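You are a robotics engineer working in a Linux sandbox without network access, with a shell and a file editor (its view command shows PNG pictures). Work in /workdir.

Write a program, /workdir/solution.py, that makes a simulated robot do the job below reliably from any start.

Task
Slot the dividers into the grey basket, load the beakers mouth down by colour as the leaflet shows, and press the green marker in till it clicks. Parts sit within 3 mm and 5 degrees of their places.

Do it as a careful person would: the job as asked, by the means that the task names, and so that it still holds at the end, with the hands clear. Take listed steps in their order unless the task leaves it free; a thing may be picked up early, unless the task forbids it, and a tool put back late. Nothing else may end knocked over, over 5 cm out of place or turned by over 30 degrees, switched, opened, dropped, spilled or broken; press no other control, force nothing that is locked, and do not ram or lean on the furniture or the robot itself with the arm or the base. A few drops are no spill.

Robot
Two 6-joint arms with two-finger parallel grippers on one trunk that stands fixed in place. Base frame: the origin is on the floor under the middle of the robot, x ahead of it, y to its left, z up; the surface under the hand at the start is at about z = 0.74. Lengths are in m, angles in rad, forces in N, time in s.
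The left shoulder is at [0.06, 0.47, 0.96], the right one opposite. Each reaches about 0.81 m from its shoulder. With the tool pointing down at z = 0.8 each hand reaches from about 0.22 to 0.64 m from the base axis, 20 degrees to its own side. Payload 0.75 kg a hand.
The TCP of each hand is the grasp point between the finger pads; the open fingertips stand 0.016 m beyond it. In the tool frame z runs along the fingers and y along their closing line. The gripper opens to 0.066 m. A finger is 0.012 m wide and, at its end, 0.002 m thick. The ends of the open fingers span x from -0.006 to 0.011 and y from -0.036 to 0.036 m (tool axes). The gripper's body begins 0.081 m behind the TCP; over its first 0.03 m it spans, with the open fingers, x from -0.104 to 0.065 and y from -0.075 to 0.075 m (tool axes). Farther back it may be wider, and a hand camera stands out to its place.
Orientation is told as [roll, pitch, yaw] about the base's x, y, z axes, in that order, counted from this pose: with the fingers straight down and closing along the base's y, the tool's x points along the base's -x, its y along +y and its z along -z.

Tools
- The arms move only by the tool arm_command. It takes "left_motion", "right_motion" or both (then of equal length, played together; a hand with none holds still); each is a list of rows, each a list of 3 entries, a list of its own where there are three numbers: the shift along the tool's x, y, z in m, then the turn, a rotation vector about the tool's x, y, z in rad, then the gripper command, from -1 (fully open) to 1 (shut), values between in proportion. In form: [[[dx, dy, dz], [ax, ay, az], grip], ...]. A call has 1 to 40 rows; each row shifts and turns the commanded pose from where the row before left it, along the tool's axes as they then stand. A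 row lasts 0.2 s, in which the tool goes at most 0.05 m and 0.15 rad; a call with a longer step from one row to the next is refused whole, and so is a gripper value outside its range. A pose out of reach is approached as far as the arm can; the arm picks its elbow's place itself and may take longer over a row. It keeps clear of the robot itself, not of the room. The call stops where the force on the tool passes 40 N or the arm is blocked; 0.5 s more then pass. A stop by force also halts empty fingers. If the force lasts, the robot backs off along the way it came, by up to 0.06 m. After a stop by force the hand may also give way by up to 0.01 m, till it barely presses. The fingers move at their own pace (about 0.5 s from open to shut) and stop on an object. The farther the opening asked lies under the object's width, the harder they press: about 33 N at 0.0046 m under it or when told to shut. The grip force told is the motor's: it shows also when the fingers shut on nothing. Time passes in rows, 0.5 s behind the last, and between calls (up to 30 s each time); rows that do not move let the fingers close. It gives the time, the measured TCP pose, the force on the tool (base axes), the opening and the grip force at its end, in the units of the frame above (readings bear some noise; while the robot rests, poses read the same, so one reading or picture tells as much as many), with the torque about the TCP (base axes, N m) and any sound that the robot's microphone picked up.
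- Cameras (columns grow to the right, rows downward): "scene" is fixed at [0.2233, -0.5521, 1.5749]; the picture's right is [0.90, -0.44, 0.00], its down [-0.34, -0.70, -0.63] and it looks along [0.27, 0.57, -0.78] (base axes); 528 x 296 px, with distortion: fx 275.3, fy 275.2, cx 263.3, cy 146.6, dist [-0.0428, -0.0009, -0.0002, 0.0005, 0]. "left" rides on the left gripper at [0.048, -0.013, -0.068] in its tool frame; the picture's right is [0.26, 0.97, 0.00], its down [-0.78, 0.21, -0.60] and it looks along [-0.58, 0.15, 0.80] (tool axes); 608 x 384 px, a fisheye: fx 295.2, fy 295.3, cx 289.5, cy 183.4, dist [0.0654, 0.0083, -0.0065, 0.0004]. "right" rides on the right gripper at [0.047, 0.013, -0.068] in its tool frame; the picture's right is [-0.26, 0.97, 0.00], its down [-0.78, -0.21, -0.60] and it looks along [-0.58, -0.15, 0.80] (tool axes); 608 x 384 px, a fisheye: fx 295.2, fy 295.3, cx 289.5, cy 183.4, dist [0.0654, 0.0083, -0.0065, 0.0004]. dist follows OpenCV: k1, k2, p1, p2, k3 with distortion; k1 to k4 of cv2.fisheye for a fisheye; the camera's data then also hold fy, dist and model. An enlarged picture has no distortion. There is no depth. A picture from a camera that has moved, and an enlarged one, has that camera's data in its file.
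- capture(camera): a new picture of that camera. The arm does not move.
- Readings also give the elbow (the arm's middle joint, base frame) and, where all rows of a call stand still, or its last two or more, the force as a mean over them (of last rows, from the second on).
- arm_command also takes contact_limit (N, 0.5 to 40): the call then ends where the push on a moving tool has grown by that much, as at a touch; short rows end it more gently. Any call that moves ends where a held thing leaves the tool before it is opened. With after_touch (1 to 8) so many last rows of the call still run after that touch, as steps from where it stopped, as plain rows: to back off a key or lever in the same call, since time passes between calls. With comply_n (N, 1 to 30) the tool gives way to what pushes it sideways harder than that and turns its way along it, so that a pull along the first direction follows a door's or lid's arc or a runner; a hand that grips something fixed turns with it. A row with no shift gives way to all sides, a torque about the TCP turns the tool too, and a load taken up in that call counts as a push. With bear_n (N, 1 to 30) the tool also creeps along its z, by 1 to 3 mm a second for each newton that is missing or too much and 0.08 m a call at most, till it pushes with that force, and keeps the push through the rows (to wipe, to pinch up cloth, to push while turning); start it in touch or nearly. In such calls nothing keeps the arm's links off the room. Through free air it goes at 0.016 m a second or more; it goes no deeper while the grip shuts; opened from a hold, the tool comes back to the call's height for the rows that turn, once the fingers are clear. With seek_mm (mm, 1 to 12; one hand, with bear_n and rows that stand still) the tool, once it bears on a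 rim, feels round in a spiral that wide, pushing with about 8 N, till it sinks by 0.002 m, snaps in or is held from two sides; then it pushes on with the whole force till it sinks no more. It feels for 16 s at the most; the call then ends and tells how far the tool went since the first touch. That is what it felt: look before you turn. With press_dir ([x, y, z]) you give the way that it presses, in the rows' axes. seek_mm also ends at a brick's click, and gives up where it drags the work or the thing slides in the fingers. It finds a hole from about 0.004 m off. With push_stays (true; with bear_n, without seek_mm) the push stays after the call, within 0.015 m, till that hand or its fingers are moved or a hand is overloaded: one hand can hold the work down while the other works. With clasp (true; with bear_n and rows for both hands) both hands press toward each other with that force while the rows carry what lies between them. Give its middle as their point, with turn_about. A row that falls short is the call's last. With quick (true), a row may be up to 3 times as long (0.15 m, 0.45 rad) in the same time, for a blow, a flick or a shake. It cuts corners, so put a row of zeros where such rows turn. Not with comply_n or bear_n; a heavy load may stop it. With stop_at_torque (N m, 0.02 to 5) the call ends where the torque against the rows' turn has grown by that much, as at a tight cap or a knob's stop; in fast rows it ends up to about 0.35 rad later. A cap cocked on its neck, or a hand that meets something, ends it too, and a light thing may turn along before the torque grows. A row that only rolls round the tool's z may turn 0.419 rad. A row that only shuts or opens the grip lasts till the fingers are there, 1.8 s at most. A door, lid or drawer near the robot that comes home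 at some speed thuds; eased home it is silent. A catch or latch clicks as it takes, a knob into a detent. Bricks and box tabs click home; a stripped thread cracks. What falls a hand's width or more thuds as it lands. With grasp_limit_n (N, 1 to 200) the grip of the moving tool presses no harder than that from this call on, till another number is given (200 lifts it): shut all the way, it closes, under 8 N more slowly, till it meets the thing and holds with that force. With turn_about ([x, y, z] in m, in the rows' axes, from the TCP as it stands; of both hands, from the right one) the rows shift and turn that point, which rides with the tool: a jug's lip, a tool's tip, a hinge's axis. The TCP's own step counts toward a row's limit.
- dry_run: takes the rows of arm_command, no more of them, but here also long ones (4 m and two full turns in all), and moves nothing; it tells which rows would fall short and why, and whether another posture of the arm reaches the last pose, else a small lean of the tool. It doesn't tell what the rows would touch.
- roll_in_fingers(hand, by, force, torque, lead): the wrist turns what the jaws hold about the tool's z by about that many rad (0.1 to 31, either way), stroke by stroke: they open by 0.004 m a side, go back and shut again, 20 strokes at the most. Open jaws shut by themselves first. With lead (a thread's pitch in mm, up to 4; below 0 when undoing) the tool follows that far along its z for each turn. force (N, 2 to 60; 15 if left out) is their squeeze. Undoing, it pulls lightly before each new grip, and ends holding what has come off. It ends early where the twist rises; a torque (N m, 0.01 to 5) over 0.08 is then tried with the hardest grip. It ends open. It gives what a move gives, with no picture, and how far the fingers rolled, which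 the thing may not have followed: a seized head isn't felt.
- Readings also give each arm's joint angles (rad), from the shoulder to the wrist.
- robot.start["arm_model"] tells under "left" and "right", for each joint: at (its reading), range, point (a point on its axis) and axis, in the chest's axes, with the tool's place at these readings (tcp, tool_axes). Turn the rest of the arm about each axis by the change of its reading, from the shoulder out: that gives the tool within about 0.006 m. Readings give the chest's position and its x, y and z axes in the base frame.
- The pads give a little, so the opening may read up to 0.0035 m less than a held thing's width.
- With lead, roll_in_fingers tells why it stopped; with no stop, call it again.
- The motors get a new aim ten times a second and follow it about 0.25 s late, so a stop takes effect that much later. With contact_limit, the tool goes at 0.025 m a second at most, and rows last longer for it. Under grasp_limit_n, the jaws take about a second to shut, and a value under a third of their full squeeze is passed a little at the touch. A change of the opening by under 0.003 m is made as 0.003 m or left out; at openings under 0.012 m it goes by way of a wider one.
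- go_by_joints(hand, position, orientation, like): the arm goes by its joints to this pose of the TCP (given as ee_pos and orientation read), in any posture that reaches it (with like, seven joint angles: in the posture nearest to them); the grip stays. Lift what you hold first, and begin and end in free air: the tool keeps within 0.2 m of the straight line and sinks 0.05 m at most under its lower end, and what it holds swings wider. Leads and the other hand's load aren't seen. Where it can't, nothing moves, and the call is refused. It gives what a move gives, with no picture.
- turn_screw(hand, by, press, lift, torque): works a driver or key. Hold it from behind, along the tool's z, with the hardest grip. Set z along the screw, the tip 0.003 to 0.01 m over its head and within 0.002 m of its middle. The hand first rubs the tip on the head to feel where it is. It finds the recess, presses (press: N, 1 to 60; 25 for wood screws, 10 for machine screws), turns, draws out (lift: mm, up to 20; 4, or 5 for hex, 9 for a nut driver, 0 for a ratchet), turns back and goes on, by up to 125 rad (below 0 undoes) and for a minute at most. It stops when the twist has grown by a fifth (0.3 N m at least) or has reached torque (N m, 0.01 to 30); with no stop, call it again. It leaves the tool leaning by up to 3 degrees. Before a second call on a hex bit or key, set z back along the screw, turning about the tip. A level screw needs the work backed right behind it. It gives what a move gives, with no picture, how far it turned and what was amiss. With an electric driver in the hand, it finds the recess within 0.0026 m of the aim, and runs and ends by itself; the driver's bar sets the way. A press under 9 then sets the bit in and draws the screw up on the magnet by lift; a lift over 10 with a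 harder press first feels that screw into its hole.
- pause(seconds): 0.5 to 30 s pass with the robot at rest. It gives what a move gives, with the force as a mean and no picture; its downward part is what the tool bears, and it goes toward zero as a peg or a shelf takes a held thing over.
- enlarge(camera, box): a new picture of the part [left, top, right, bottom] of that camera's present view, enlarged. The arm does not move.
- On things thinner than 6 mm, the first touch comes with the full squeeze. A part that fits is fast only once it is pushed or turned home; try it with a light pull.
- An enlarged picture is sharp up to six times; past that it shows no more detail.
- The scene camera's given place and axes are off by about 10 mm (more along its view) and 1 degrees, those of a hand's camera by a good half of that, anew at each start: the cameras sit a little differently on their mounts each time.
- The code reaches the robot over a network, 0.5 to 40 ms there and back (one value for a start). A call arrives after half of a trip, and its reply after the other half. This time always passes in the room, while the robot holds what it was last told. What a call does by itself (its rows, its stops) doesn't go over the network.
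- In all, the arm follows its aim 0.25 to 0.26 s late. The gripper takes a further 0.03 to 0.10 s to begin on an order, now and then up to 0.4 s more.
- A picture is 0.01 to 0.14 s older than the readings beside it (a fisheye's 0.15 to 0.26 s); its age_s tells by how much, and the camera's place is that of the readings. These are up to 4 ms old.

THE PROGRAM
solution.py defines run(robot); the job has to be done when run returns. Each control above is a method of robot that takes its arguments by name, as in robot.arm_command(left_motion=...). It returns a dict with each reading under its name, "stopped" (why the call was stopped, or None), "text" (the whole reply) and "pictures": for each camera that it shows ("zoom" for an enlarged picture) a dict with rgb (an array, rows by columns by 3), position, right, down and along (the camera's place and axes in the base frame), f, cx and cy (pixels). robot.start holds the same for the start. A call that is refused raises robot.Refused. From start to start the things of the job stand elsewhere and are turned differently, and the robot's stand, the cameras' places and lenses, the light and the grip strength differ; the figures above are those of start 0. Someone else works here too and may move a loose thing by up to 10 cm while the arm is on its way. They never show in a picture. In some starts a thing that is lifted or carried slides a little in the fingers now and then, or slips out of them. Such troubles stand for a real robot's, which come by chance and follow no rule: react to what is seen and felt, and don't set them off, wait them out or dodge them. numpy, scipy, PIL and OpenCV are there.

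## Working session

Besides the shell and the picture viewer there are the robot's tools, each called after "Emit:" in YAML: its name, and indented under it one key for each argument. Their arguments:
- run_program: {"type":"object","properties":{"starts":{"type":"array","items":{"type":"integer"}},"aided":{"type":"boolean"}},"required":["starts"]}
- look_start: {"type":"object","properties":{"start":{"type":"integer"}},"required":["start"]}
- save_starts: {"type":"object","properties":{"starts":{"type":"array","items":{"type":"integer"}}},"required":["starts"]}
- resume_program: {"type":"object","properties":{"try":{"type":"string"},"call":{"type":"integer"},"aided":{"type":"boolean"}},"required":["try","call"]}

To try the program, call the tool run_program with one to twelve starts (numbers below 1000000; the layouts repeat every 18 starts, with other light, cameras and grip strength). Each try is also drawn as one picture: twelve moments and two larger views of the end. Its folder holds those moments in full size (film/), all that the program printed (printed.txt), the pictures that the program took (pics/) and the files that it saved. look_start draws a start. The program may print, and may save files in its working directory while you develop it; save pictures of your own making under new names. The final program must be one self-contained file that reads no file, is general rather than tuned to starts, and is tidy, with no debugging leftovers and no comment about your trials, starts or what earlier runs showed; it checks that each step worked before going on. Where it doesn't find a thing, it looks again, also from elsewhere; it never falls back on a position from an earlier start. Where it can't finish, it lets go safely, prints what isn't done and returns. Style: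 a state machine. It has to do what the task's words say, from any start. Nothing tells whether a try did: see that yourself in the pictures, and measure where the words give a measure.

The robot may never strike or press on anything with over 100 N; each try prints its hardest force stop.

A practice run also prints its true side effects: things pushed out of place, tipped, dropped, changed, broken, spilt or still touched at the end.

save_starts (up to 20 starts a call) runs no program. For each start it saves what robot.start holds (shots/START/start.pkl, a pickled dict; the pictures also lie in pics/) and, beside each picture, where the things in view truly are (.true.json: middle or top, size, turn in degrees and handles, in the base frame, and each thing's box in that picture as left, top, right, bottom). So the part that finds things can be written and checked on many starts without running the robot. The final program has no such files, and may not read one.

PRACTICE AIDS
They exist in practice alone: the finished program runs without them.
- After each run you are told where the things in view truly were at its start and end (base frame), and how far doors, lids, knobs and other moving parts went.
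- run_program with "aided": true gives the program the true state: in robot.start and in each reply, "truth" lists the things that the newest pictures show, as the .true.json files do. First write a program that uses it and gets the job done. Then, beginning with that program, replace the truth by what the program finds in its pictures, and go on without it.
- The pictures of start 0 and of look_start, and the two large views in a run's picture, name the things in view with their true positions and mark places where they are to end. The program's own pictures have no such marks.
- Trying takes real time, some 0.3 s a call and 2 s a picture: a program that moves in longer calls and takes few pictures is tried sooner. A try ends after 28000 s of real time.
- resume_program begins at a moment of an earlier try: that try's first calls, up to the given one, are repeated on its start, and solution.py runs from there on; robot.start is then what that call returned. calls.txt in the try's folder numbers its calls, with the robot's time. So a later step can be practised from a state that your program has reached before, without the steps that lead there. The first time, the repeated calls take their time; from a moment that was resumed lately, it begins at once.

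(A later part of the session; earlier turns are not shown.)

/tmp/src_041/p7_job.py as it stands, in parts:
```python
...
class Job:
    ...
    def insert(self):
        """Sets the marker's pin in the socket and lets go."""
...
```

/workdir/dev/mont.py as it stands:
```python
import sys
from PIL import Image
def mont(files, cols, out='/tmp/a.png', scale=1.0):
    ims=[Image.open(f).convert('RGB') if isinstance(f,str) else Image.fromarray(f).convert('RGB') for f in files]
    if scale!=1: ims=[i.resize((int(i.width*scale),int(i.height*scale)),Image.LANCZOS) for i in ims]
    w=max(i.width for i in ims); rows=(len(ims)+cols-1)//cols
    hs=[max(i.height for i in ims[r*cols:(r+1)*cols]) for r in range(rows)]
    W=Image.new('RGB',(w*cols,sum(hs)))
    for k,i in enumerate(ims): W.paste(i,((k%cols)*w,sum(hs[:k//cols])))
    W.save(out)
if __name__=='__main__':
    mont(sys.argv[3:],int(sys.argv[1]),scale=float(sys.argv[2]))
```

View /workdir/runs/043_start216/film.png

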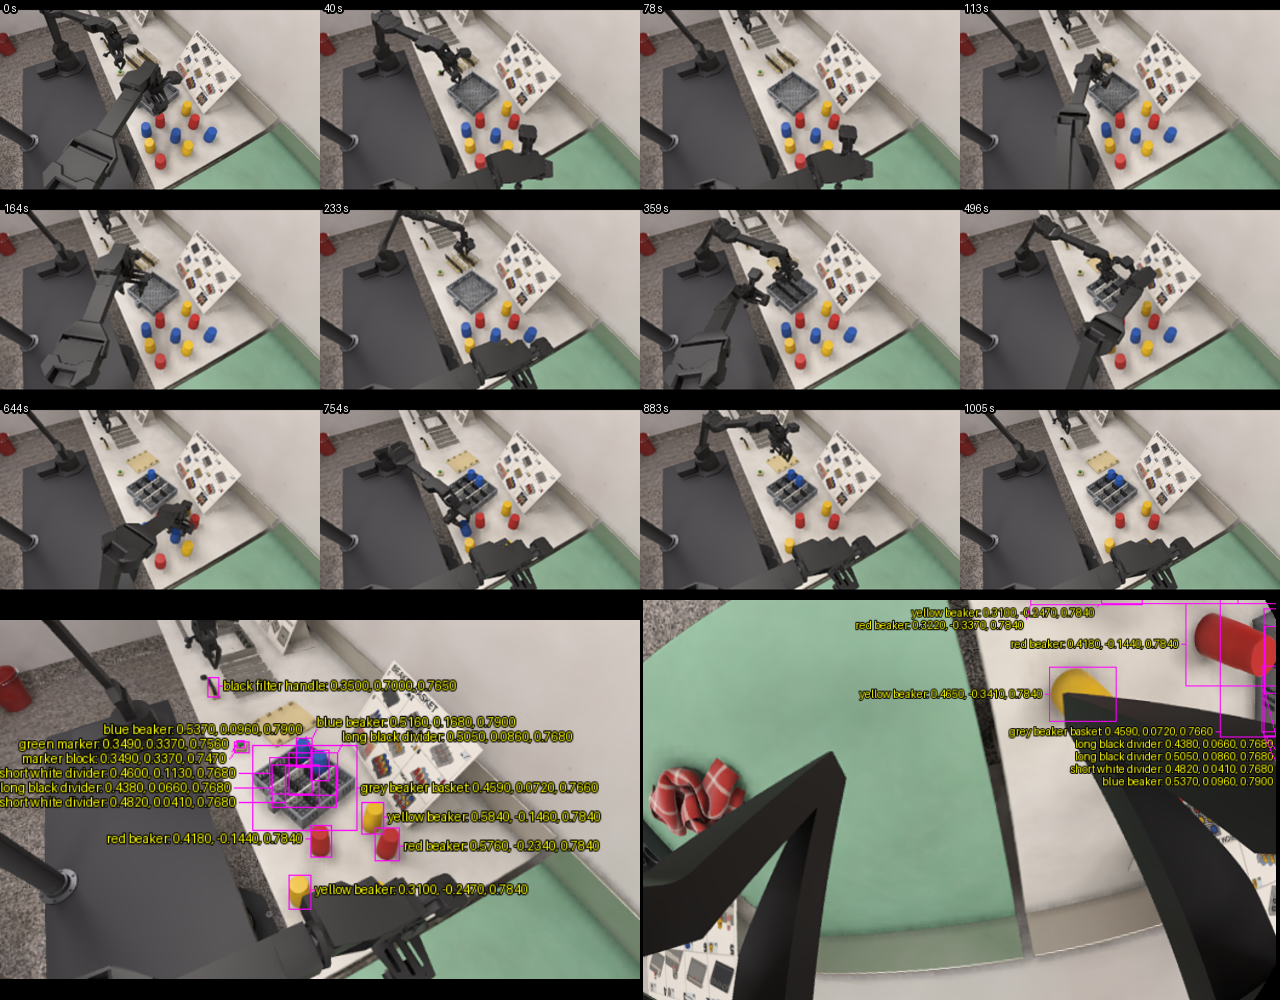

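View /workdir/runs/043_start217/film.png

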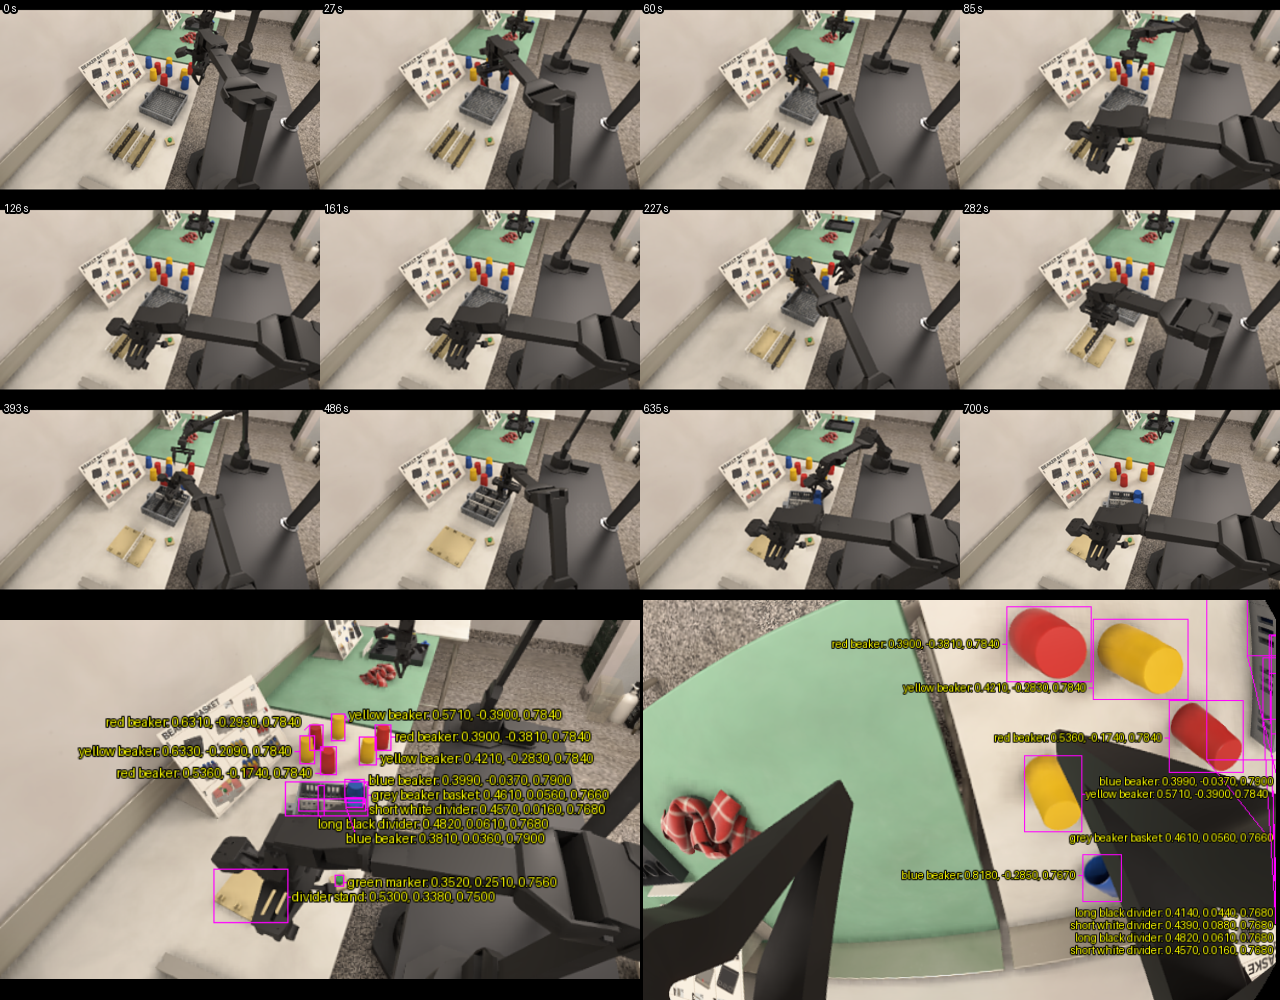

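```bash
cd /workdir; ls runs/043_start216 runs/043_start216/film; ls runs/043_start216/pics | wc -l; cat dev/wrap.py; cat dev/v.py; tail -n 5 runs/043_start216/calls.txt | cut -c1-300
```

```text
runs/043_start216:
calls.txt
film
film.png
pics
printed.txt
solution.py

runs/043_start216/film:
00_0s.png
01_40s.png
02_78s.png
03_113s.png
04_164s.png
05_233s.png
06_359s.png
07_496s.png
08_644s.png
09_754s.png
10_883s.png
11_1005s.png
284


# ---- development only: log of everything ----
import pickle, traceback, time as _time, sys as _sys
LOG = []
def note(*a):
    LOG.append(('note',) + a)
_look = Arm.look
def _logged_look(self, box=None):
    v = _look(self, box)
    LOG.append(('view', self.side, _sys._getframe(1).f_code.co_name + '/' + _sys._getframe(2).f_code.co_name, SPY.picture, dict(pose=v.pose.copy(), mount=self.mount.copy(), gap=self.gap, q=self.q.copy(), tool=self.tool, clock=self.reply['clock'], parts=[(p.name, p.T.copy()) for p in SCENE[0].parts], others=[(a.side, a.tool, a.gap) for a in SCENE[0].arms]), SPY.truth))
    return v
Arm.look = _logged_look
SCENE = []
_init = Scene.__init__
def _scene_init(self, robot):
    _init(self, robot); SCENE[:] = [self]
Scene.__init__ = _scene_init
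class Spy:
    def __init__(s, robot):
        s.robot, s.start, s.Refused = robot, robot.start, robot.Refused
        s.truth = robot.start.get('truth'); s.picture = None; s.clock = 0; s.known = {}
    def __getattr__(s, name):
        f = getattr(s.robot, name)
        def call(**kw):
            if s.clock > 3300: raise KeyboardInterrupt('too long')
            r = f(**kw)
            if r.get('pictures'):
                s.picture = dict(list(r['pictures'].values())[0]); s.truth = r.get('truth')
                s.picture['rgb'] = cv2.imencode('.png', s.picture['rgb'])[1]
            else:
                s.clock = r.get('clock', s.clock)
                LOG.append(('call', name, {k: (v if 'motion' not in k else len(v)) for k, v in kw.items()}, {k: v for k, v in r.items() if k not in ('pictures', 'truth')}))
                extra = [l for l in r['text'].split('\n') if l.split(':')[0].split('_')[0].split(' ')[0] not in ('clock', 'left', 'right', 'chest', 'stops') or 'short' in l]
                if extra or r.get('stopped'): say('  [%s %s]' % (list(kw)[0][:5], ' | '.join(extra)[:200]))
            return r
        return call
_lines = []
def say(*a):
    np.set_printoptions(precision=2, suppress=True, linewidth=200)
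    _lines.append('%6.1f ' % SPY.clock + ' '.join(str(x) for x in a)); note('say', _lines[-1])
    if a[0] in ('placed', 'RECOVER') and SPY.start.get('truth'): _truth()
def _truth():
    t = SPY.robot.capture(camera='scene').get('truth') or []
    note('truth', t); return t
def _verdict():
    t = _truth(); old = [x for e in LOG[::-1] if e[0] == 'view' and e[5] for x in e[5]][:400]
    b = [x for x in t + old if 'basket' in x['name']][0]
    B = flat_pose(*b['centre'][:2], np.radians(b['yaw'])) @ shift(0, 0.013, 0); out = []
    for seat in SEATS:
        c, k = seat.name.split(); up = {'divider': 0.022, 'beaker': 0.044, 'marker': 0.0025}[k]
        want = apply(B @ seat.T, up * UP); x = next((x for x in t + old if c in x['name'] and k in x['name'] and np.linalg.norm(x['centre'] - want) < 0.02), None)
        tilt = x and min(x['tilt'], 180 - x['tilt'])
        out.append('?' if x is None else '%.1f%s%s' % (1e3 * np.linalg.norm(x['centre'] - want), '/%d' % tilt if tilt > 1 else '', '' if any(x is y for y in t) else 'o'))
    say('TRUTH', ' '.join(out))
_run = run
def run(robot):
    global SPY
    SPY = Spy(robot); t0 = _time.time()
    try:
        _run(SPY)
    except BaseException:
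        say(traceback.format_exc()); print(traceback.format_exc()[-600:])
    finally:
        if robot.start.get('truth'):
            SPY.clock = 0
            try: _verdict()
            except Exception: say(traceback.format_exc())
        say('wall %.0f' % (_time.time() - t0))
        LOG.append(('start', {k: v for k, v in robot.start.items() if k != 'pictures'}))
        pickle.dump(LOG, open('log.pkl', 'wb')); open('say.txt', 'w').write('\n'.join(_lines) + '\n')
# v.py run t1 t2 ... : pictures at these times with the fits made in them
from lib import *
log=load(sys.argv[1]); V=[e for e in log if e[0]=='view']; F=fits_of(log); ims=[]
for a in sys.argv[2:]:
    t=float(a); e=min(V,key=lambda e:abs(e[4]['clock']-t)); v=view_of(e); im=bright(v.rgb,0.65).copy()
    for f in F:
        if f[0] is e:
            p=make(f[1],f[3]); v2=v; T=inverse(f[4] if len(f)>4 else v.pose)@p.T
            for u in v.project(apply(T,p.visible(v,T,[]).point)): im[int(u[1]+.5):int(u[1]+2.5),int(u[0]+.5):int(u[0]+2.5)]=(255,0,255) if 'red' not in p.name else (0,255,255)
    cv2.putText(im,'%s %.1f'%(e[1],e[4]['clock']),(4,16),0,0.55,(0,255,0),2); ims.append(im)
mont(ims,3 if len(ims)!=4 else 2,scale=float(os.environ.get('S',0.9)))
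702 996.5 s capture
703 998.7 s arm_command
704 999.8 s pause
705 999.8 s capture
706 1004.9 s arm_command
```

```bash
cd /workdir && ls runs/043_start216/pics | tail -n 100 | tr '\n' ' '; echo; awk '$2>735 && $2<830' runs/043_start216/calls.txt | tr '\n' ';'; cat dev/lib.py
```

```text
595_zoom.json 595_zoom.png 601_left.json 601_left.png 603_right.json 603_right.png 605_zoom.json 605_zoom.png 617_left.json 617_left.png 619_zoom.json 619_zoom.png 622_left.json 622_left.png 625_left.json 625_left.png 628_left.json 628_left.png 631_left.json 631_left.png 634_left.json 634_left.png 637_left.json 637_left.png 641_left.json 641_left.png 645_right.json 645_right.png 648_right.json 648_right.png 651_right.json 651_right.png 654_right.json 654_right.png 658_left.json 658_left.png 661_left.json 661_left.png 664_left.json 664_left.png 667_left.json 667_left.png 670_left.json 670_left.png 673_left.json 673_left.png 677_left.json 677_left.png 681_right.json 681_right.png 684_right.json 684_right.png 687_right.json 687_right.png 690_right.json 690_right.png 694_left.json 694_left.png 697_left.json 697_left.png 700_left.json 700_left.png 703_left.json 703_left.png 706_left.json 706_left.png 709_left.json 709_left.png 713_left.json 713_left.png 717_right.json 717_right.png 720_right.json 720_right.png 723_right.json 723_right.png 726_right.json 726_right.png 730_left.json 730_left.png 733_left.json 733_left.png 736_left.json 736_left.png 739_left.json 739_left.png 742_left.json 742_left.png 745_left.json 745_left.png 749_left.json 749_left.png 753_right.json 753_right.png 756_right.json 756_right.png 759_right.json 759_right.png 762_right.json 762_right.png 
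520 736.6 s arm_command;521 739.7 s arm_command;522 741.5 s arm_command;523 742.5 s pause;524 742.6 s capture;525 743.9 s pause;526 743.9 s enlarge;527 745.3 s arm_command;528 746.2 s arm_command;529 747.6 s arm_command;530 748.5 s arm_command;531 749.5 s arm_command;532 750.5 s arm_command;533 751.6 s arm_command;534 753.8 s arm_command;535 754.9 s pause;536 757.2 s arm_command;537 758.3 s pause;538 763.8 s arm_command;539 768.3 s arm_command;540 769.3 s pause;541 769.3 s capture;542 770.5 s pause;543 770.6 s enlarge;544 775.8 s arm_command;545 780.4 s arm_command;546 781.6 s arm_command;547 786.0 s arm_command;548 787.0 s pause;549 787.1 s capture;550 788.2 s pause;551 788.3 s capture;552 789.4 s pause;553 789.5 s enlarge;554 791.7 s pause;555 792.9 s arm_command;556 793.9 s pause;557 798.5 s arm_command;558 799.5 s pause;559 800.4 s arm_command;560 801.5 s pause;561 805.9 s arm_command;562 809.7 s arm_command;563 810.7 s pause;564 810.7 s capture;565 811.9 s pause;566 812.0 s enlarge;567 817.0 s arm_command;568 818.0 s pause;569 818.0 s capture;570 820.1 s arm_command;571 821.1 s pause;572 821.2 s capture;573 823.5 s arm_command;574 824.5 s pause;575 824.5 s capture;576 826.8 s arm_command;577 827.9 s pause;578 827.9 s capture;import sys, pickle, glob, time
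sys.path.insert(0,'/workdir/dev')
for _f in sorted(glob.glob('/workdir/src/p*.py')): exec(compile(open(_f).read(), _f, 'exec'))
from mont import mont
np.set_printoptions(precision=2,suppress=True,linewidth=170)
def load(run): return pickle.load(open(glob.glob(f'/workdir/runs/{run}/log.pkl')[0],'rb'))
def rpose(r,h): return pose(Rotation.from_euler('xyz', r[h + '_orientation']).as_matrix() @ TOOL_DOWN, r[h + '_ee_pos'])
def true_basket(t):
    T=flat_pose(*t['centre'][:2],np.radians(t['yaw'])); return T@shift(0,0.013,0)
def draw(view, edges, T, im=None, col=(0,255,0), s=1):
    if im is None:
        im=view.rgb.copy(); im[view.blocked>0]=im[view.blocked>0]*0.7+np.array([40,0,40])
        if s!=1: im=cv2.resize(im,None,fx=s,fy=s,interpolation=cv2.INTER_CUBIC)
    uv=view.project(apply(T,edges.point))
    for u in uv[view.inside(uv,1)]:
        u=np.round((u+0.5)*s-0.5).astype(int); im[u[1],u[0]]=col
        if s>1: im[u[1]:u[1]+2,u[0]:u[0]+2]=col
    return im
CAMERA_MOUNT = {'left': pose(rot([-0.54395, -0.4188, 1.26416]), [0.0474, -0.0126, -0.0678]),
                'right': pose(rot([-0.44819, -0.5825, 1.75955]), [0.0474, 0.0126, -0.0678])}
def last(s='*'): return sorted(glob.glob(f'/workdir/runs/*_start{s}'))[-1].split('/')[-1]
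def view_of(e):
    p=dict(e[3]); p['rgb']=cv2.imdecode(p['rgb'],1); v=View(p); v.pose=e[4]['pose']; v.info=e[4]; block_fingers(v,e[4]['mount'],e[4]['gap']); return v
def fits_of(log):
    out=[];v=None
    for e in log:
        if e[0]=='view': v=e
        if e[0]=='note' and e[1]=='part': out.append((v,)+e[2:])
    return out
def make(name,T):
    return Divider(name.split()[0],T) if 'divider' in name else Marker(T) if 'marker' in name else Beaker(name.split()[0],T)
def bright(im,g=0.6): return np.uint8(255*(im/255.)**g)
import os
def say(*a):
    if os.environ.get('V'): print(*a)
def note(*a): pass
```

```bash
cd /workdir && ls runs/043_start216/pics/*.png | sed 's/.*\///' | awk -F_ '$1>520 && $1<626' | tr '\n' ' '; cat dev/mont.py; cat > dev/pm.py <<'E'
# pm.py run n1 n2 ... : montage of a run's own pictures
import sys,glob,cv2,os,numpy as np
sys.path.insert(0,'/workdir/dev')
from mont import mont
ims=[]
for n in sys.argv[2:]:
    f=glob.glob(f'/workdir/runs/{sys.argv[1]}/pics/{int(n):03d}_*.png')[0]
    im=cv2.resize(cv2.imread(f)[...,::-1],(608,384)).copy(); im=np.uint8(255*(im/255.)**0.75)
    cv2.putText(im,os.path.basename(f),(4,16),0,0.55,(0,255,0),2); ims.append(im)
mont(ims,3 if len(ims)!=4 else 2,scale=float(os.environ.get('S',0.8)))
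E
```

```text
526_right.png 533_left.png 535_zoom.png 550_left.png 554_left.png 570_left.png 575_left.png 577_zoom.png 593_right.png 595_zoom.png 601_left.png 603_right.png 605_zoom.png 617_left.png 619_zoom.png 622_left.png 625_left.png import sys
from PIL import Image
def mont(files, cols, out='/tmp/a.png', scale=1.0):
    ims=[Image.open(f).convert('RGB') if isinstance(f,str) else Image.fromarray(f).convert('RGB') for f in files]
    if scale!=1: ims=[i.resize((int(i.width*scale),int(i.height*scale)),Image.LANCZOS) for i in ims]
    w=max(i.width for i in ims); rows=(len(ims)+cols-1)//cols
    hs=[max(i.height for i in ims[r*cols:(r+1)*cols]) for r in range(rows)]
    W=Image.new('RGB',(w*cols,sum(hs)))
    for k,i in enumerate(ims): W.paste(i,((k%cols)*w,sum(hs[:k//cols])))
    W.save(out)
if __name__=='__main__':
    mont(sys.argv[3:],int(sys.argv[1]),scale=float(sys.argv[2]))
```

```bash
cd /workdir && python3 dev/pm.py 043_start216 533 535 550 554 570 575 577 593 595 601 603 617
```

```text
(no output)
```

View /tmp/a.png

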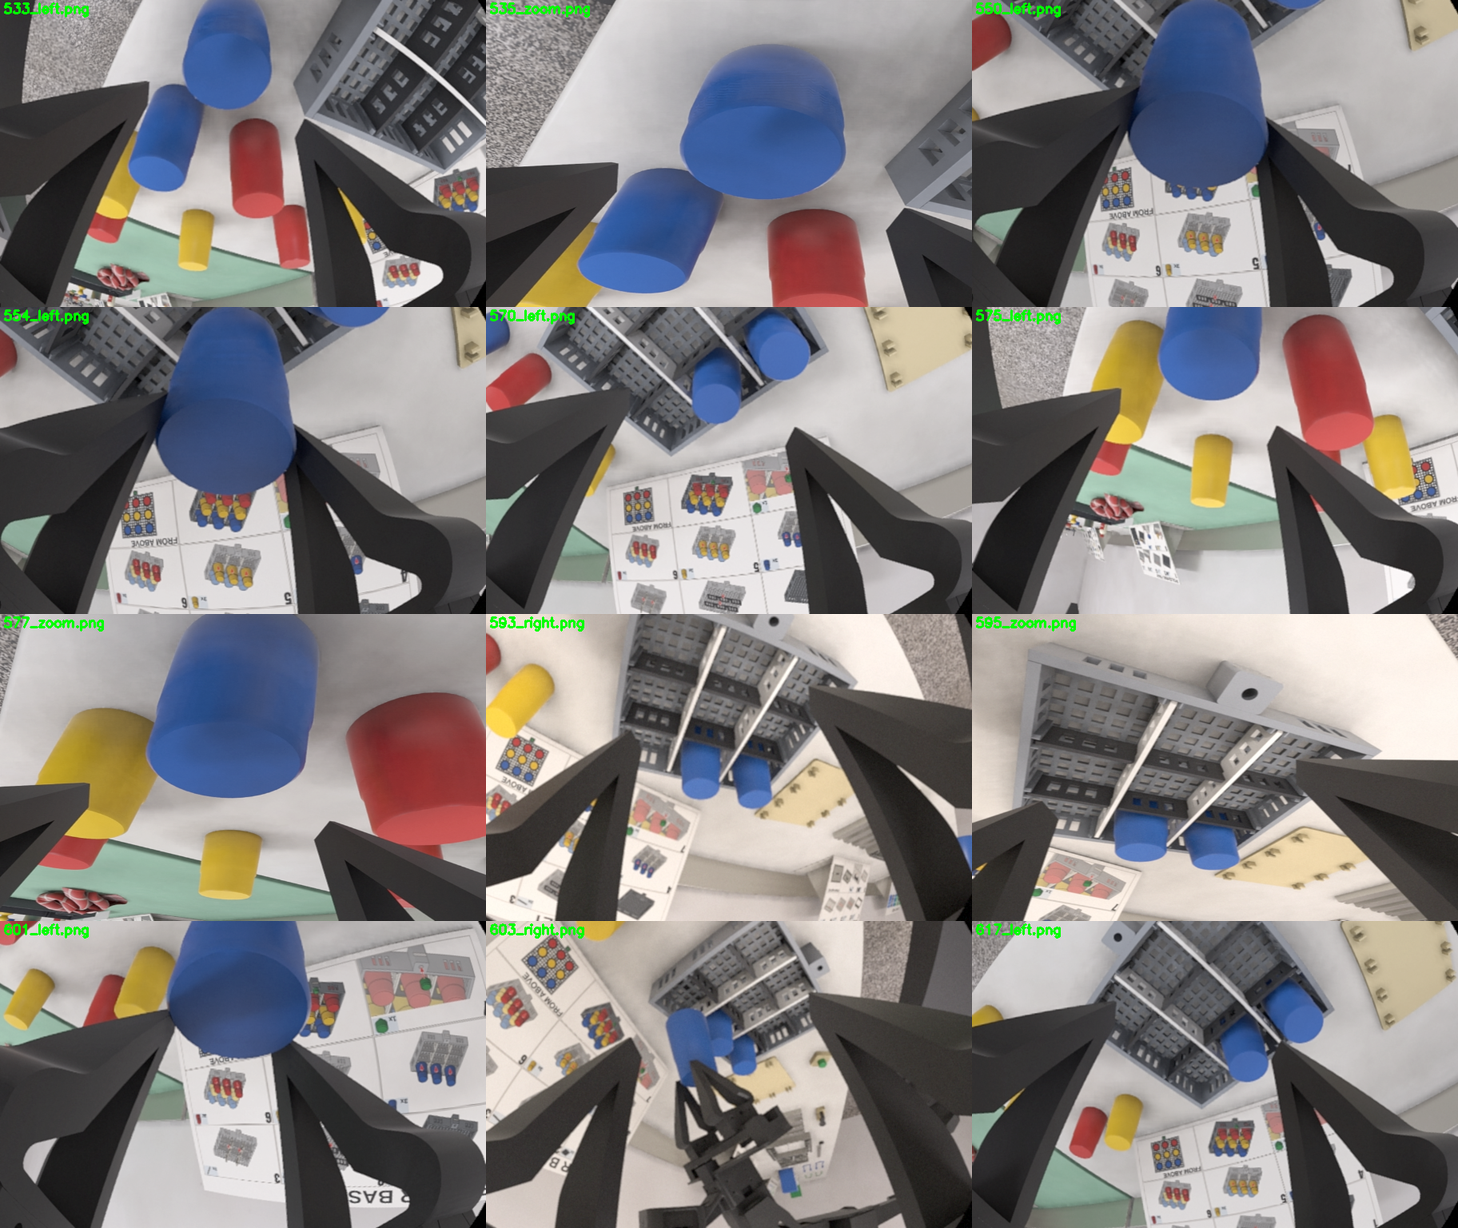

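```bash
cd /workdir && ./build.sh dev && grep -n -E '^\s*(say|note)\(' src/p7_job.py src/p6_scene.py | cut -c1-210; cat dev/s.sh
```

```text
2961 solution.py
src/p7_job.py:60:            say(state.name)
src/p7_job.py:64:                say('TROUBLE', trouble, '' if isinstance(trouble, Trouble) else 'UNEXPECTED ' + __import__('traceback').format_exc())
src/p7_job.py:130:        say('move', self.move.arm.side, self.move.part.name, 'from', self.move.start[:3, 3] * 1e3, 'to', self.move.end[:3, 3] * 1e3, 'final' if self.move.final else 'cell' if self.move.seat el
src/p7_job.py:199:        say('  gap', arm.gap * 1e3, arm.miss(goal) * 1e3)
src/p7_job.py:260:        say('  leaning', lean_of(inverse(move.end) @ T))
src/p7_job.py:333:        say('  feet', feet.ravel() * 1e3)
src/p7_job.py:352:        say('  tipped back', drop * 1e3)
src/p7_job.py:368:            say('  in', arm.miss(goal, middle) * 1e3)
src/p7_job.py:372:                say('  down', arm.miss(goal, middle) * 1e3)
src/p7_job.py:394:        say('  down', arm.miss(goal, foot) * 1e3)
src/p7_job.py:413:            say('  in', arm.miss(goal, pin) * 1e3, (apply(inverse(self.move.end) @ marker.T, marker.feet[0]) - marker.feet[0]) * 1e3)
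src/p7_job.py:444:        say('  touch', arm.miss(touch, FINGERTIP) * 1e3, (touch - goal)[:2, 3] * 1e3)
src/p7_job.py:446:        say('  push', force, arm.miss(touch, FINGERTIP) * 1e3, arm.reply[arm.side + '_ft_force'])
src/p7_job.py:449:            say('  push', force, arm.miss(goal, FINGERTIP) * 1e3, arm.reply[arm.side + '_ft_force'])
src/p7_job.py:484:        say('placed', 'green marker', [0])
src/p7_job.py:498:            say('  seated %.2f %d' % (fit.match, fit.count), feet.ravel() * 1e3)
src/p7_job.py:499:            note('part', part.name, T, T, view.pose)
src/p7_job.py:506:        say('placed', part.name, self.move.seat and np.array(self.move.seat.error(part, scene.basket)) * 1e3, self.seated(part))
src/p6_scene.py:66:        say('basket away', (inverse(self.basket_home) @ self.basket.T)[:2, 3] * 1e3, np.degrees(yaw_of(inverse(self.basket_home) @ self.basket.T)))
src/p6_scene.py:163:        say('mount', arm.side, np.array([f.match for f in fits]))
src/p6_scene.py:191:        say('hunt basket', '%.2f %d' % (fit.match, fit.count), ['%.2f %d' % (fit.match, fit.count) for fit in fits])
src/p6_scene.py:204:            say('calibrate', arm.side, '%.2f %d surprise %.1f' % (fit.match, fit.count, calibration.surprise(view, fit)))
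src/p6_scene.py:245:            say('front', lines[lengths.argmax(), 0, 3], yaw_of(lines[lengths.argmax()]), lengths.max())
src/p6_scene.py:260:        say('  basket', view.arm.side, '%.2f %d' % (fit.match, fit.count), pose_vector(inverse(start) @ fit.T) * 1e3)
src/p6_scene.py:265:            say('  basket', view.arm.side, '%.2f %d' % (fit.match, fit.count), pose_vector(inverse(start) @ fit.T) * 1e3, 'closer')
src/p6_scene.py:290:        say('  stand %.2f %d' % (fit.match, fit.count), pose_vector(inverse(self.stand.T) @ view.pose @ fit.T) * 1e3)
src/p6_scene.py:303:        say('  sight', part.name, '%.2f %d' % (fit.match, fit.count), np.array(part.coloured(view, self.parts)), pose_vector(inverse(before) @ part.T) * 1e3, there)
src/p6_scene.py:304:        note('part', part.name, before, part.T, view.pose)
src/p6_scene.py:315:        say('  held', view.arm.side, '%.2f %d' % (fit.match, fit.count), change * 1e3)
src/p6_scene.py:316:        note('part', part.name, part.T, T, view.pose)
src/p6_scene.py:327:                    say('gone', part.name, part.place * 1e3)
src/p6_scene.py:347:        say('found', part.name, part.place * 1e3)
src/p6_scene.py:374:        say('  socket %.2f %d' % (fit.match, fit.count), T[:3, 3] * 1e3, np.degrees(T[:2, 2]))
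src/p6_scene.py:375:        note('part', marker.name, view.pose @ fit.T, view.pose @ fit.T, view.pose)
src/p6_scene.py:388:            say('read stand %.2f' % match, stand and [part.colour for part in stand.stock(view)])
src/p6_scene.py:424:        say('stray', colour, '%.2f lean %.2f' % (match, lean_of(beaker.T)), apply(beaker.T, beaker.middle) * 1e3)
src/p6_scene.py:425:        note('part', beaker.name, beaker.T, beaker.T, sights[-1][0].pose)
src/p6_scene.py:448:                say('stand %.2f' % match)
#!/bin/bash
# s.sh run from to : compact say.txt between two times
awk -v a=${2:-0} -v b=${3:-99999} '$1+0>=a && $1+0<=b' /workdir/runs/$1/say.txt | grep -v -E "${4:-calibrate (left|right)|found }" | sed -E 's/ +/ /g; s/\[ /[/g; s/ \]/]/g' | cut -c1-130
```

Emit:
run_program:
  starts: [216,217]
  aided: true

```text
start 216: the program ran to its end; ended at 1508 s after 1105 calls; force stops 0; side effects: none; picture: runs/044_start216/film.png
truly, at the start (base frame, m): grey beaker basket middle [0.461, 0.056, 0.766], turned -72.0 degrees; long black divider middle [0.462, 0.365, 0.768], turned -78.0 degrees; short white divider middle [0.512, 0.376, 0.768], turned 102.0 degrees; long black divider middle [0.563, 0.387, 0.768], turned -78.0 degrees; short white divider middle [0.614, 0.398, 0.768], turned 102.0 degrees; blue beaker middle [0.329, -0.161, 0.784], turned 108.0 degrees; blue beaker middle [0.449, -0.258, 0.784], turned 92.0 degrees; blue beaker middle [0.608, -0.335, 0.784], turned 83.0 degrees; yellow beaker middle [0.31, -0.247, 0.784], turned 84.0 degrees; yellow beaker middle [0.465, -0.341, 0.784], turned 103.0 degrees; yellow beaker middle [0.584, -0.146, 0.784], turned 106.0 degrees; red beaker middle [0.322, -0.337, 0.784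], turned 83.0 degrees; red beaker middle [0.418, -0.144, 0.784], turned 76.0 degrees; red beaker middle [0.576, -0.234, 0.784], turned 90.0 degrees; green marker middle [0.349, 0.337, 0.756], turned -118.0 degrees; marker block middle [0.349, 0.337, 0.747], turned -118.0 degrees
truly, at the end (base frame, m): grey beaker basket middle [0.459, 0.073, 0.766], turned -73.0 degrees; long black divider middle [0.437, 0.067, 0.768], turned -73.0 degrees; short white divider middle [0.459, 0.114, 0.768], turned -163.0 degrees; long black divider middle [0.504, 0.088, 0.768], turned -73.0 degrees; short white divider middle [0.482, 0.041, 0.768], turned -163.0 degrees; blue beaker middle [0.56, 0.025, 0.79], turned 125.0 degrees; blue beaker middle [0.538, 0.097, 0.79], turned 142.0 degrees; blue beaker middle [0.516, 0.17, 0.79], turned 168.0 degrees; yellow beaker middle [0.449, 0.149, 0.79], turned 137.0 degrees; yellow beaker middle [0.493, 0.005, 0.79], turned 130.0 degrees; yellow beaker middle [0.47, 0.078, 0.79], turned 123.0 degrees; red beaker middle [0.426, -0.015, 0.79], turned 87.0 degrees; red beaker middle [0.405, 0.057, 0.79], turned 93.0 degrees; red beaker middle [0.382, 0.129, 0.79], turned 152.0 degrees; green marker middle [0.353, 0.041, 0.795], turned -113.0 degrees; marker block middle [0.35, 0.337, 0.747], turned -118.0 degrees
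set: the red beaker has left the right hand

start 217: the program ran to its end; ended at 1258 s after 920 calls; force stops 0; side effects: none; picture: runs/044_start217/film.png
truly, at the start (base frame, m): grey beaker basket middle [0.478, 0.018, 0.766], turned 82.0 degrees; long black divider middle [0.454, 0.346, 0.768], turned -97.0 degrees; short white divider middle [0.506, 0.34, 0.768], turned 83.0 degrees; long black divider middle [0.558, 0.334, 0.768], turned -97.0 degrees; short white divider middle [0.609, 0.328, 0.768], turned 83.0 degrees; blue beaker middle [0.39, -0.197, 0.784], turned 83.0 degrees; blue beaker middle [0.54, -0.295, 0.784], turned 101.0 degrees; blue beaker middle [0.728, -0.345, 0.784], turned 103.0 degrees; yellow beaker middle [0.421, -0.283, 0.784], turned 116.0 degrees; yellow beaker middle [0.571, -0.39, 0.784], turned 109.0 degrees; yellow beaker middle [0.633, -0.209, 0.784], turned 65.0 degrees; red beaker middle [0.39, -0.381, 0.784], turned 93.0 degrees; red beaker middle [0.536, -0.174, 0.784], turned 68.0 degrees; red beaker middle [0.631, -0.293, 0.784], turned 94.0 degrees; green marker middle [0.352, 0.251, 0.756], turned -51.0 degrees; marker block middle [0.352, 0.251, 0.747], turned -51.0 degrees
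truly, at the end (base frame, m): grey beaker basket middle [0.449, 0.051, 0.766], turned 105.0 degrees; long black divider middle [0.403, 0.038, 0.768], turned -75.0 degrees; short white divider middle [0.427, 0.083, 0.768], turned -165.0 degrees; long black divider middle [0.47, 0.056, 0.768], turned -75.0 degrees; short white divider middle [0.445, 0.011, 0.768], turned -165.0 degrees; blue beaker middle [0.39, -0.043, 0.79], turned 88.0 degrees; blue beaker middle [0.369, 0.028, 0.79], turned 138.0 degrees; blue beaker middle [0.349, 0.101, 0.79], turned -163.0 degrees; yellow beaker middle [0.457, -0.024, 0.79], turned 143.0 degrees; yellow beaker middle [0.437, 0.047, 0.79], turned 161.0 degrees; yellow beaker middle [0.416, 0.119, 0.79], turned 114.0 degrees; red beaker middle [0.505, 0.066, 0.79], turned -4.0 degrees; red beaker middle [0.525, -0.007, 0.79], turned 84.0 degrees; red beaker middle [0.485, 0.137, 0.79], turned 109.0 degrees; green marker middle [0.555, 0.08, 0.794], turned 180.0 degrees; steel baffle middle [0.565, 0.581, 0.749], turned -90.0 degrees
pick: the right hand cannot get round the blue beaker
```

```bash
cd /workdir && grep -n -E 'move |TROUBLE|stopp|short' runs/044_start216/say.txt | sed -E 's/ +/ /g' | cut -c1-190 | head -24; echo; grep -n -E 'move |TROUBLE|stopp|short' runs/044_start217/say.txt | sed -E 's/ +/ /g' | cut -c1-190 | head -16; sed -n 130p src/p7_job.py; grep -h TRUTH runs/044*/say.txt
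```

```text
50: 188.8 move left basket from [471.41 60.99 740. ] to [471.41 82.99 740. ] tilt 0.00
59: 214.3 move left black divider from [561.61 388.51 746. ] to [502.02 88.51 746. ] final tilt 0.05
89: 280.2 move left black divider from [459.91 366.72 746. ] to [434.62 67.8 746. ] final tilt 0.00
119: 352.5 move left white divider from [612.45 399.4 746. ] to [479.3 40.74 746. ] final tilt 0.15
149: 431.1 move left white divider from [510.76 377.61 746. ] to [457.4 112.68 746. ] final tilt 0.00
179: 505.9 move right blue beaker from [ 607.96 -336.11 740. ] to [320. -62.48 740. ] tilt 0.00
202: 564.0 move left blue beaker from [321.16 -62.51 740. ] to [512.99 169.71 746. ] final tilt 0.10
226: 622.9 move right blue beaker from [ 448.96 -258.79 740. ] to [320. -62.48 740. ] tilt 0.00
249: 668.5 move left blue beaker from [321.39 -61.91 740. ] to [534.73 98.09 746. ] final tilt 0.15
273: 728.5 move left blue beaker from [ 328.9 -162.45 740. ] to [556.81 26.39 746. ] final tilt 0.50
299: 794.7 move right yellow beaker from [ 309.85 -246.54 740. ] to [320. -62.48 740. ] tilt 0.00
324: 839.9 move left yellow beaker from [321.85 -61.97 740. ] to [446.53 149.75 746. ] final tilt 0.10
349: 906.5 move right yellow beaker from [ 466.22 -342.48 740. ] to [489.54 6.28 746. ] final tilt 0.30
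370: 964.9 move right yellow beaker from [ 584.66 -146.31 740. ] to [468.45 78.63 746. ] final tilt 0.50
391:1023.0 move left yellow beaker from [470.24 78.94 746. ] to [468.19 78.31 746. ] final tilt 0.05
411:1081.7 move right red beaker from [ 322.13 -337.59 740. ] to [422.94 -13.66 746. ] final tilt 0.10
418:1111.7 [right heard: thud | stopped in row 7 (right hand): the held thing left the tool; the commanded pose is now the measured one]
419:1111.7 TROUBLE the red beaker has left the right hand 
430:1143.7 move right red beaker from [ 375.7 -246.82 740. ] to [422.86 -14.15 746. ] final tilt 0.10
452:1200.6 move right red beaker from [ 418.1 -143.86 740. ] to [401.67 57.66 746. ] final tilt 0.25
476:1257.5 move right red beaker from [ 576.95 -234.94 740. ] to [379.73 129.38 746. ] final tilt 0.50
499:1316.0 move left red beaker from [381.22 130.2 746. ] to [379.42 129.03 746. ] final tilt 0.00
540:1386.4 move left green marker from [347.01 339.06 754. ] to [350.76 42.24 792. ] final tilt 0.00

50: 162.0 move left black divider from [552.12 332.77 746. ] to [494.2 12.52 746. ] final tilt 0.35
80: 232.2 move left black divider from [448.75 344.21 746. ] to [424.86 22.3 746. ] final tilt 0.05
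110: 298.0 move left white divider from [603.81 327.05 746. ] to [453.23 -19. 746. ] final tilt 0.30
140: 367.8 move left white divider from [500.44 338.49 746. ] to [462.68 53.84 746. ] final tilt 0.05
170: 440.7 move left basket from [458.43 16.82 740. ] to [429.81 46.92 740. ] tilt 0.00
179: 474.4 move right blue beaker from [ 535.65 -298.02 740. ] to [363.53 26.24 746. ] final tilt 0.10
205: 531.0 move right blue beaker from [ 384.84 -197.88 740. ] to [383.65 -45.59 746. ] final tilt 0.00
231: 575.0 move right blue beaker from [ 721.31 -348.48 740. ] to [343.71 99.11 746. ] final tilt 0.45
236: 594.6 TROUBLE the right hand cannot get round the blue beaker 
241: 607.5 move right blue beaker from [ 721.06 -349.44 740. ] to [343.76 99. 746. ] final tilt 0.50
264: 669.3 move right yellow beaker from [ 416.57 -285.29 740. ] to [451.47 -26.88 746. ] final tilt 0.10
289: 720.6 move right yellow beaker from [ 565.61 -394.29 740. ] to [431.37 45.08 746. ] final tilt 0.30
313: 773.0 move right yellow beaker from [ 628.08 -210.96 740. ] to [411.9 117.26 746. ] final tilt 0.50
334: 828.8 move right red beaker from [ 623.08 -295.6 740. ] to [499.12 63.31 746. ] cell tilt 0.55
354: 883.3 move left red beaker from [500.32 64.26 746. ] to [479.15 135.21 746. ] final tilt 0.15
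378: 941.1 move right red beaker from [ 529.9 -176.31 740. ] to [518.86 -9.63 746. ] final tilt 0.35
        say('move', self.move.arm.side, self.move.part.name, 'from', self.move.start[:3, 3] * 1e3, 'to', self.move.end[:3, 3] * 1e3, 'final' if self.move.final else 'cell' if self.move.seat else '', 'tilt %.2f' % np.arcsin(self.move.grasp[0, 2]))
   0.0 TRUTH 1.3 1.1 0.4 2.0 1.1 0.5 0.6 0.7 1.9 0.4 1.1 0.8 0.6 1.0/2
   0.0 TRUTH 0.7 0.7 0.9 1.2 1.8 1.5 1.0 1.4 0.8 1.5 1.6 1.0 1.2 0.8
```

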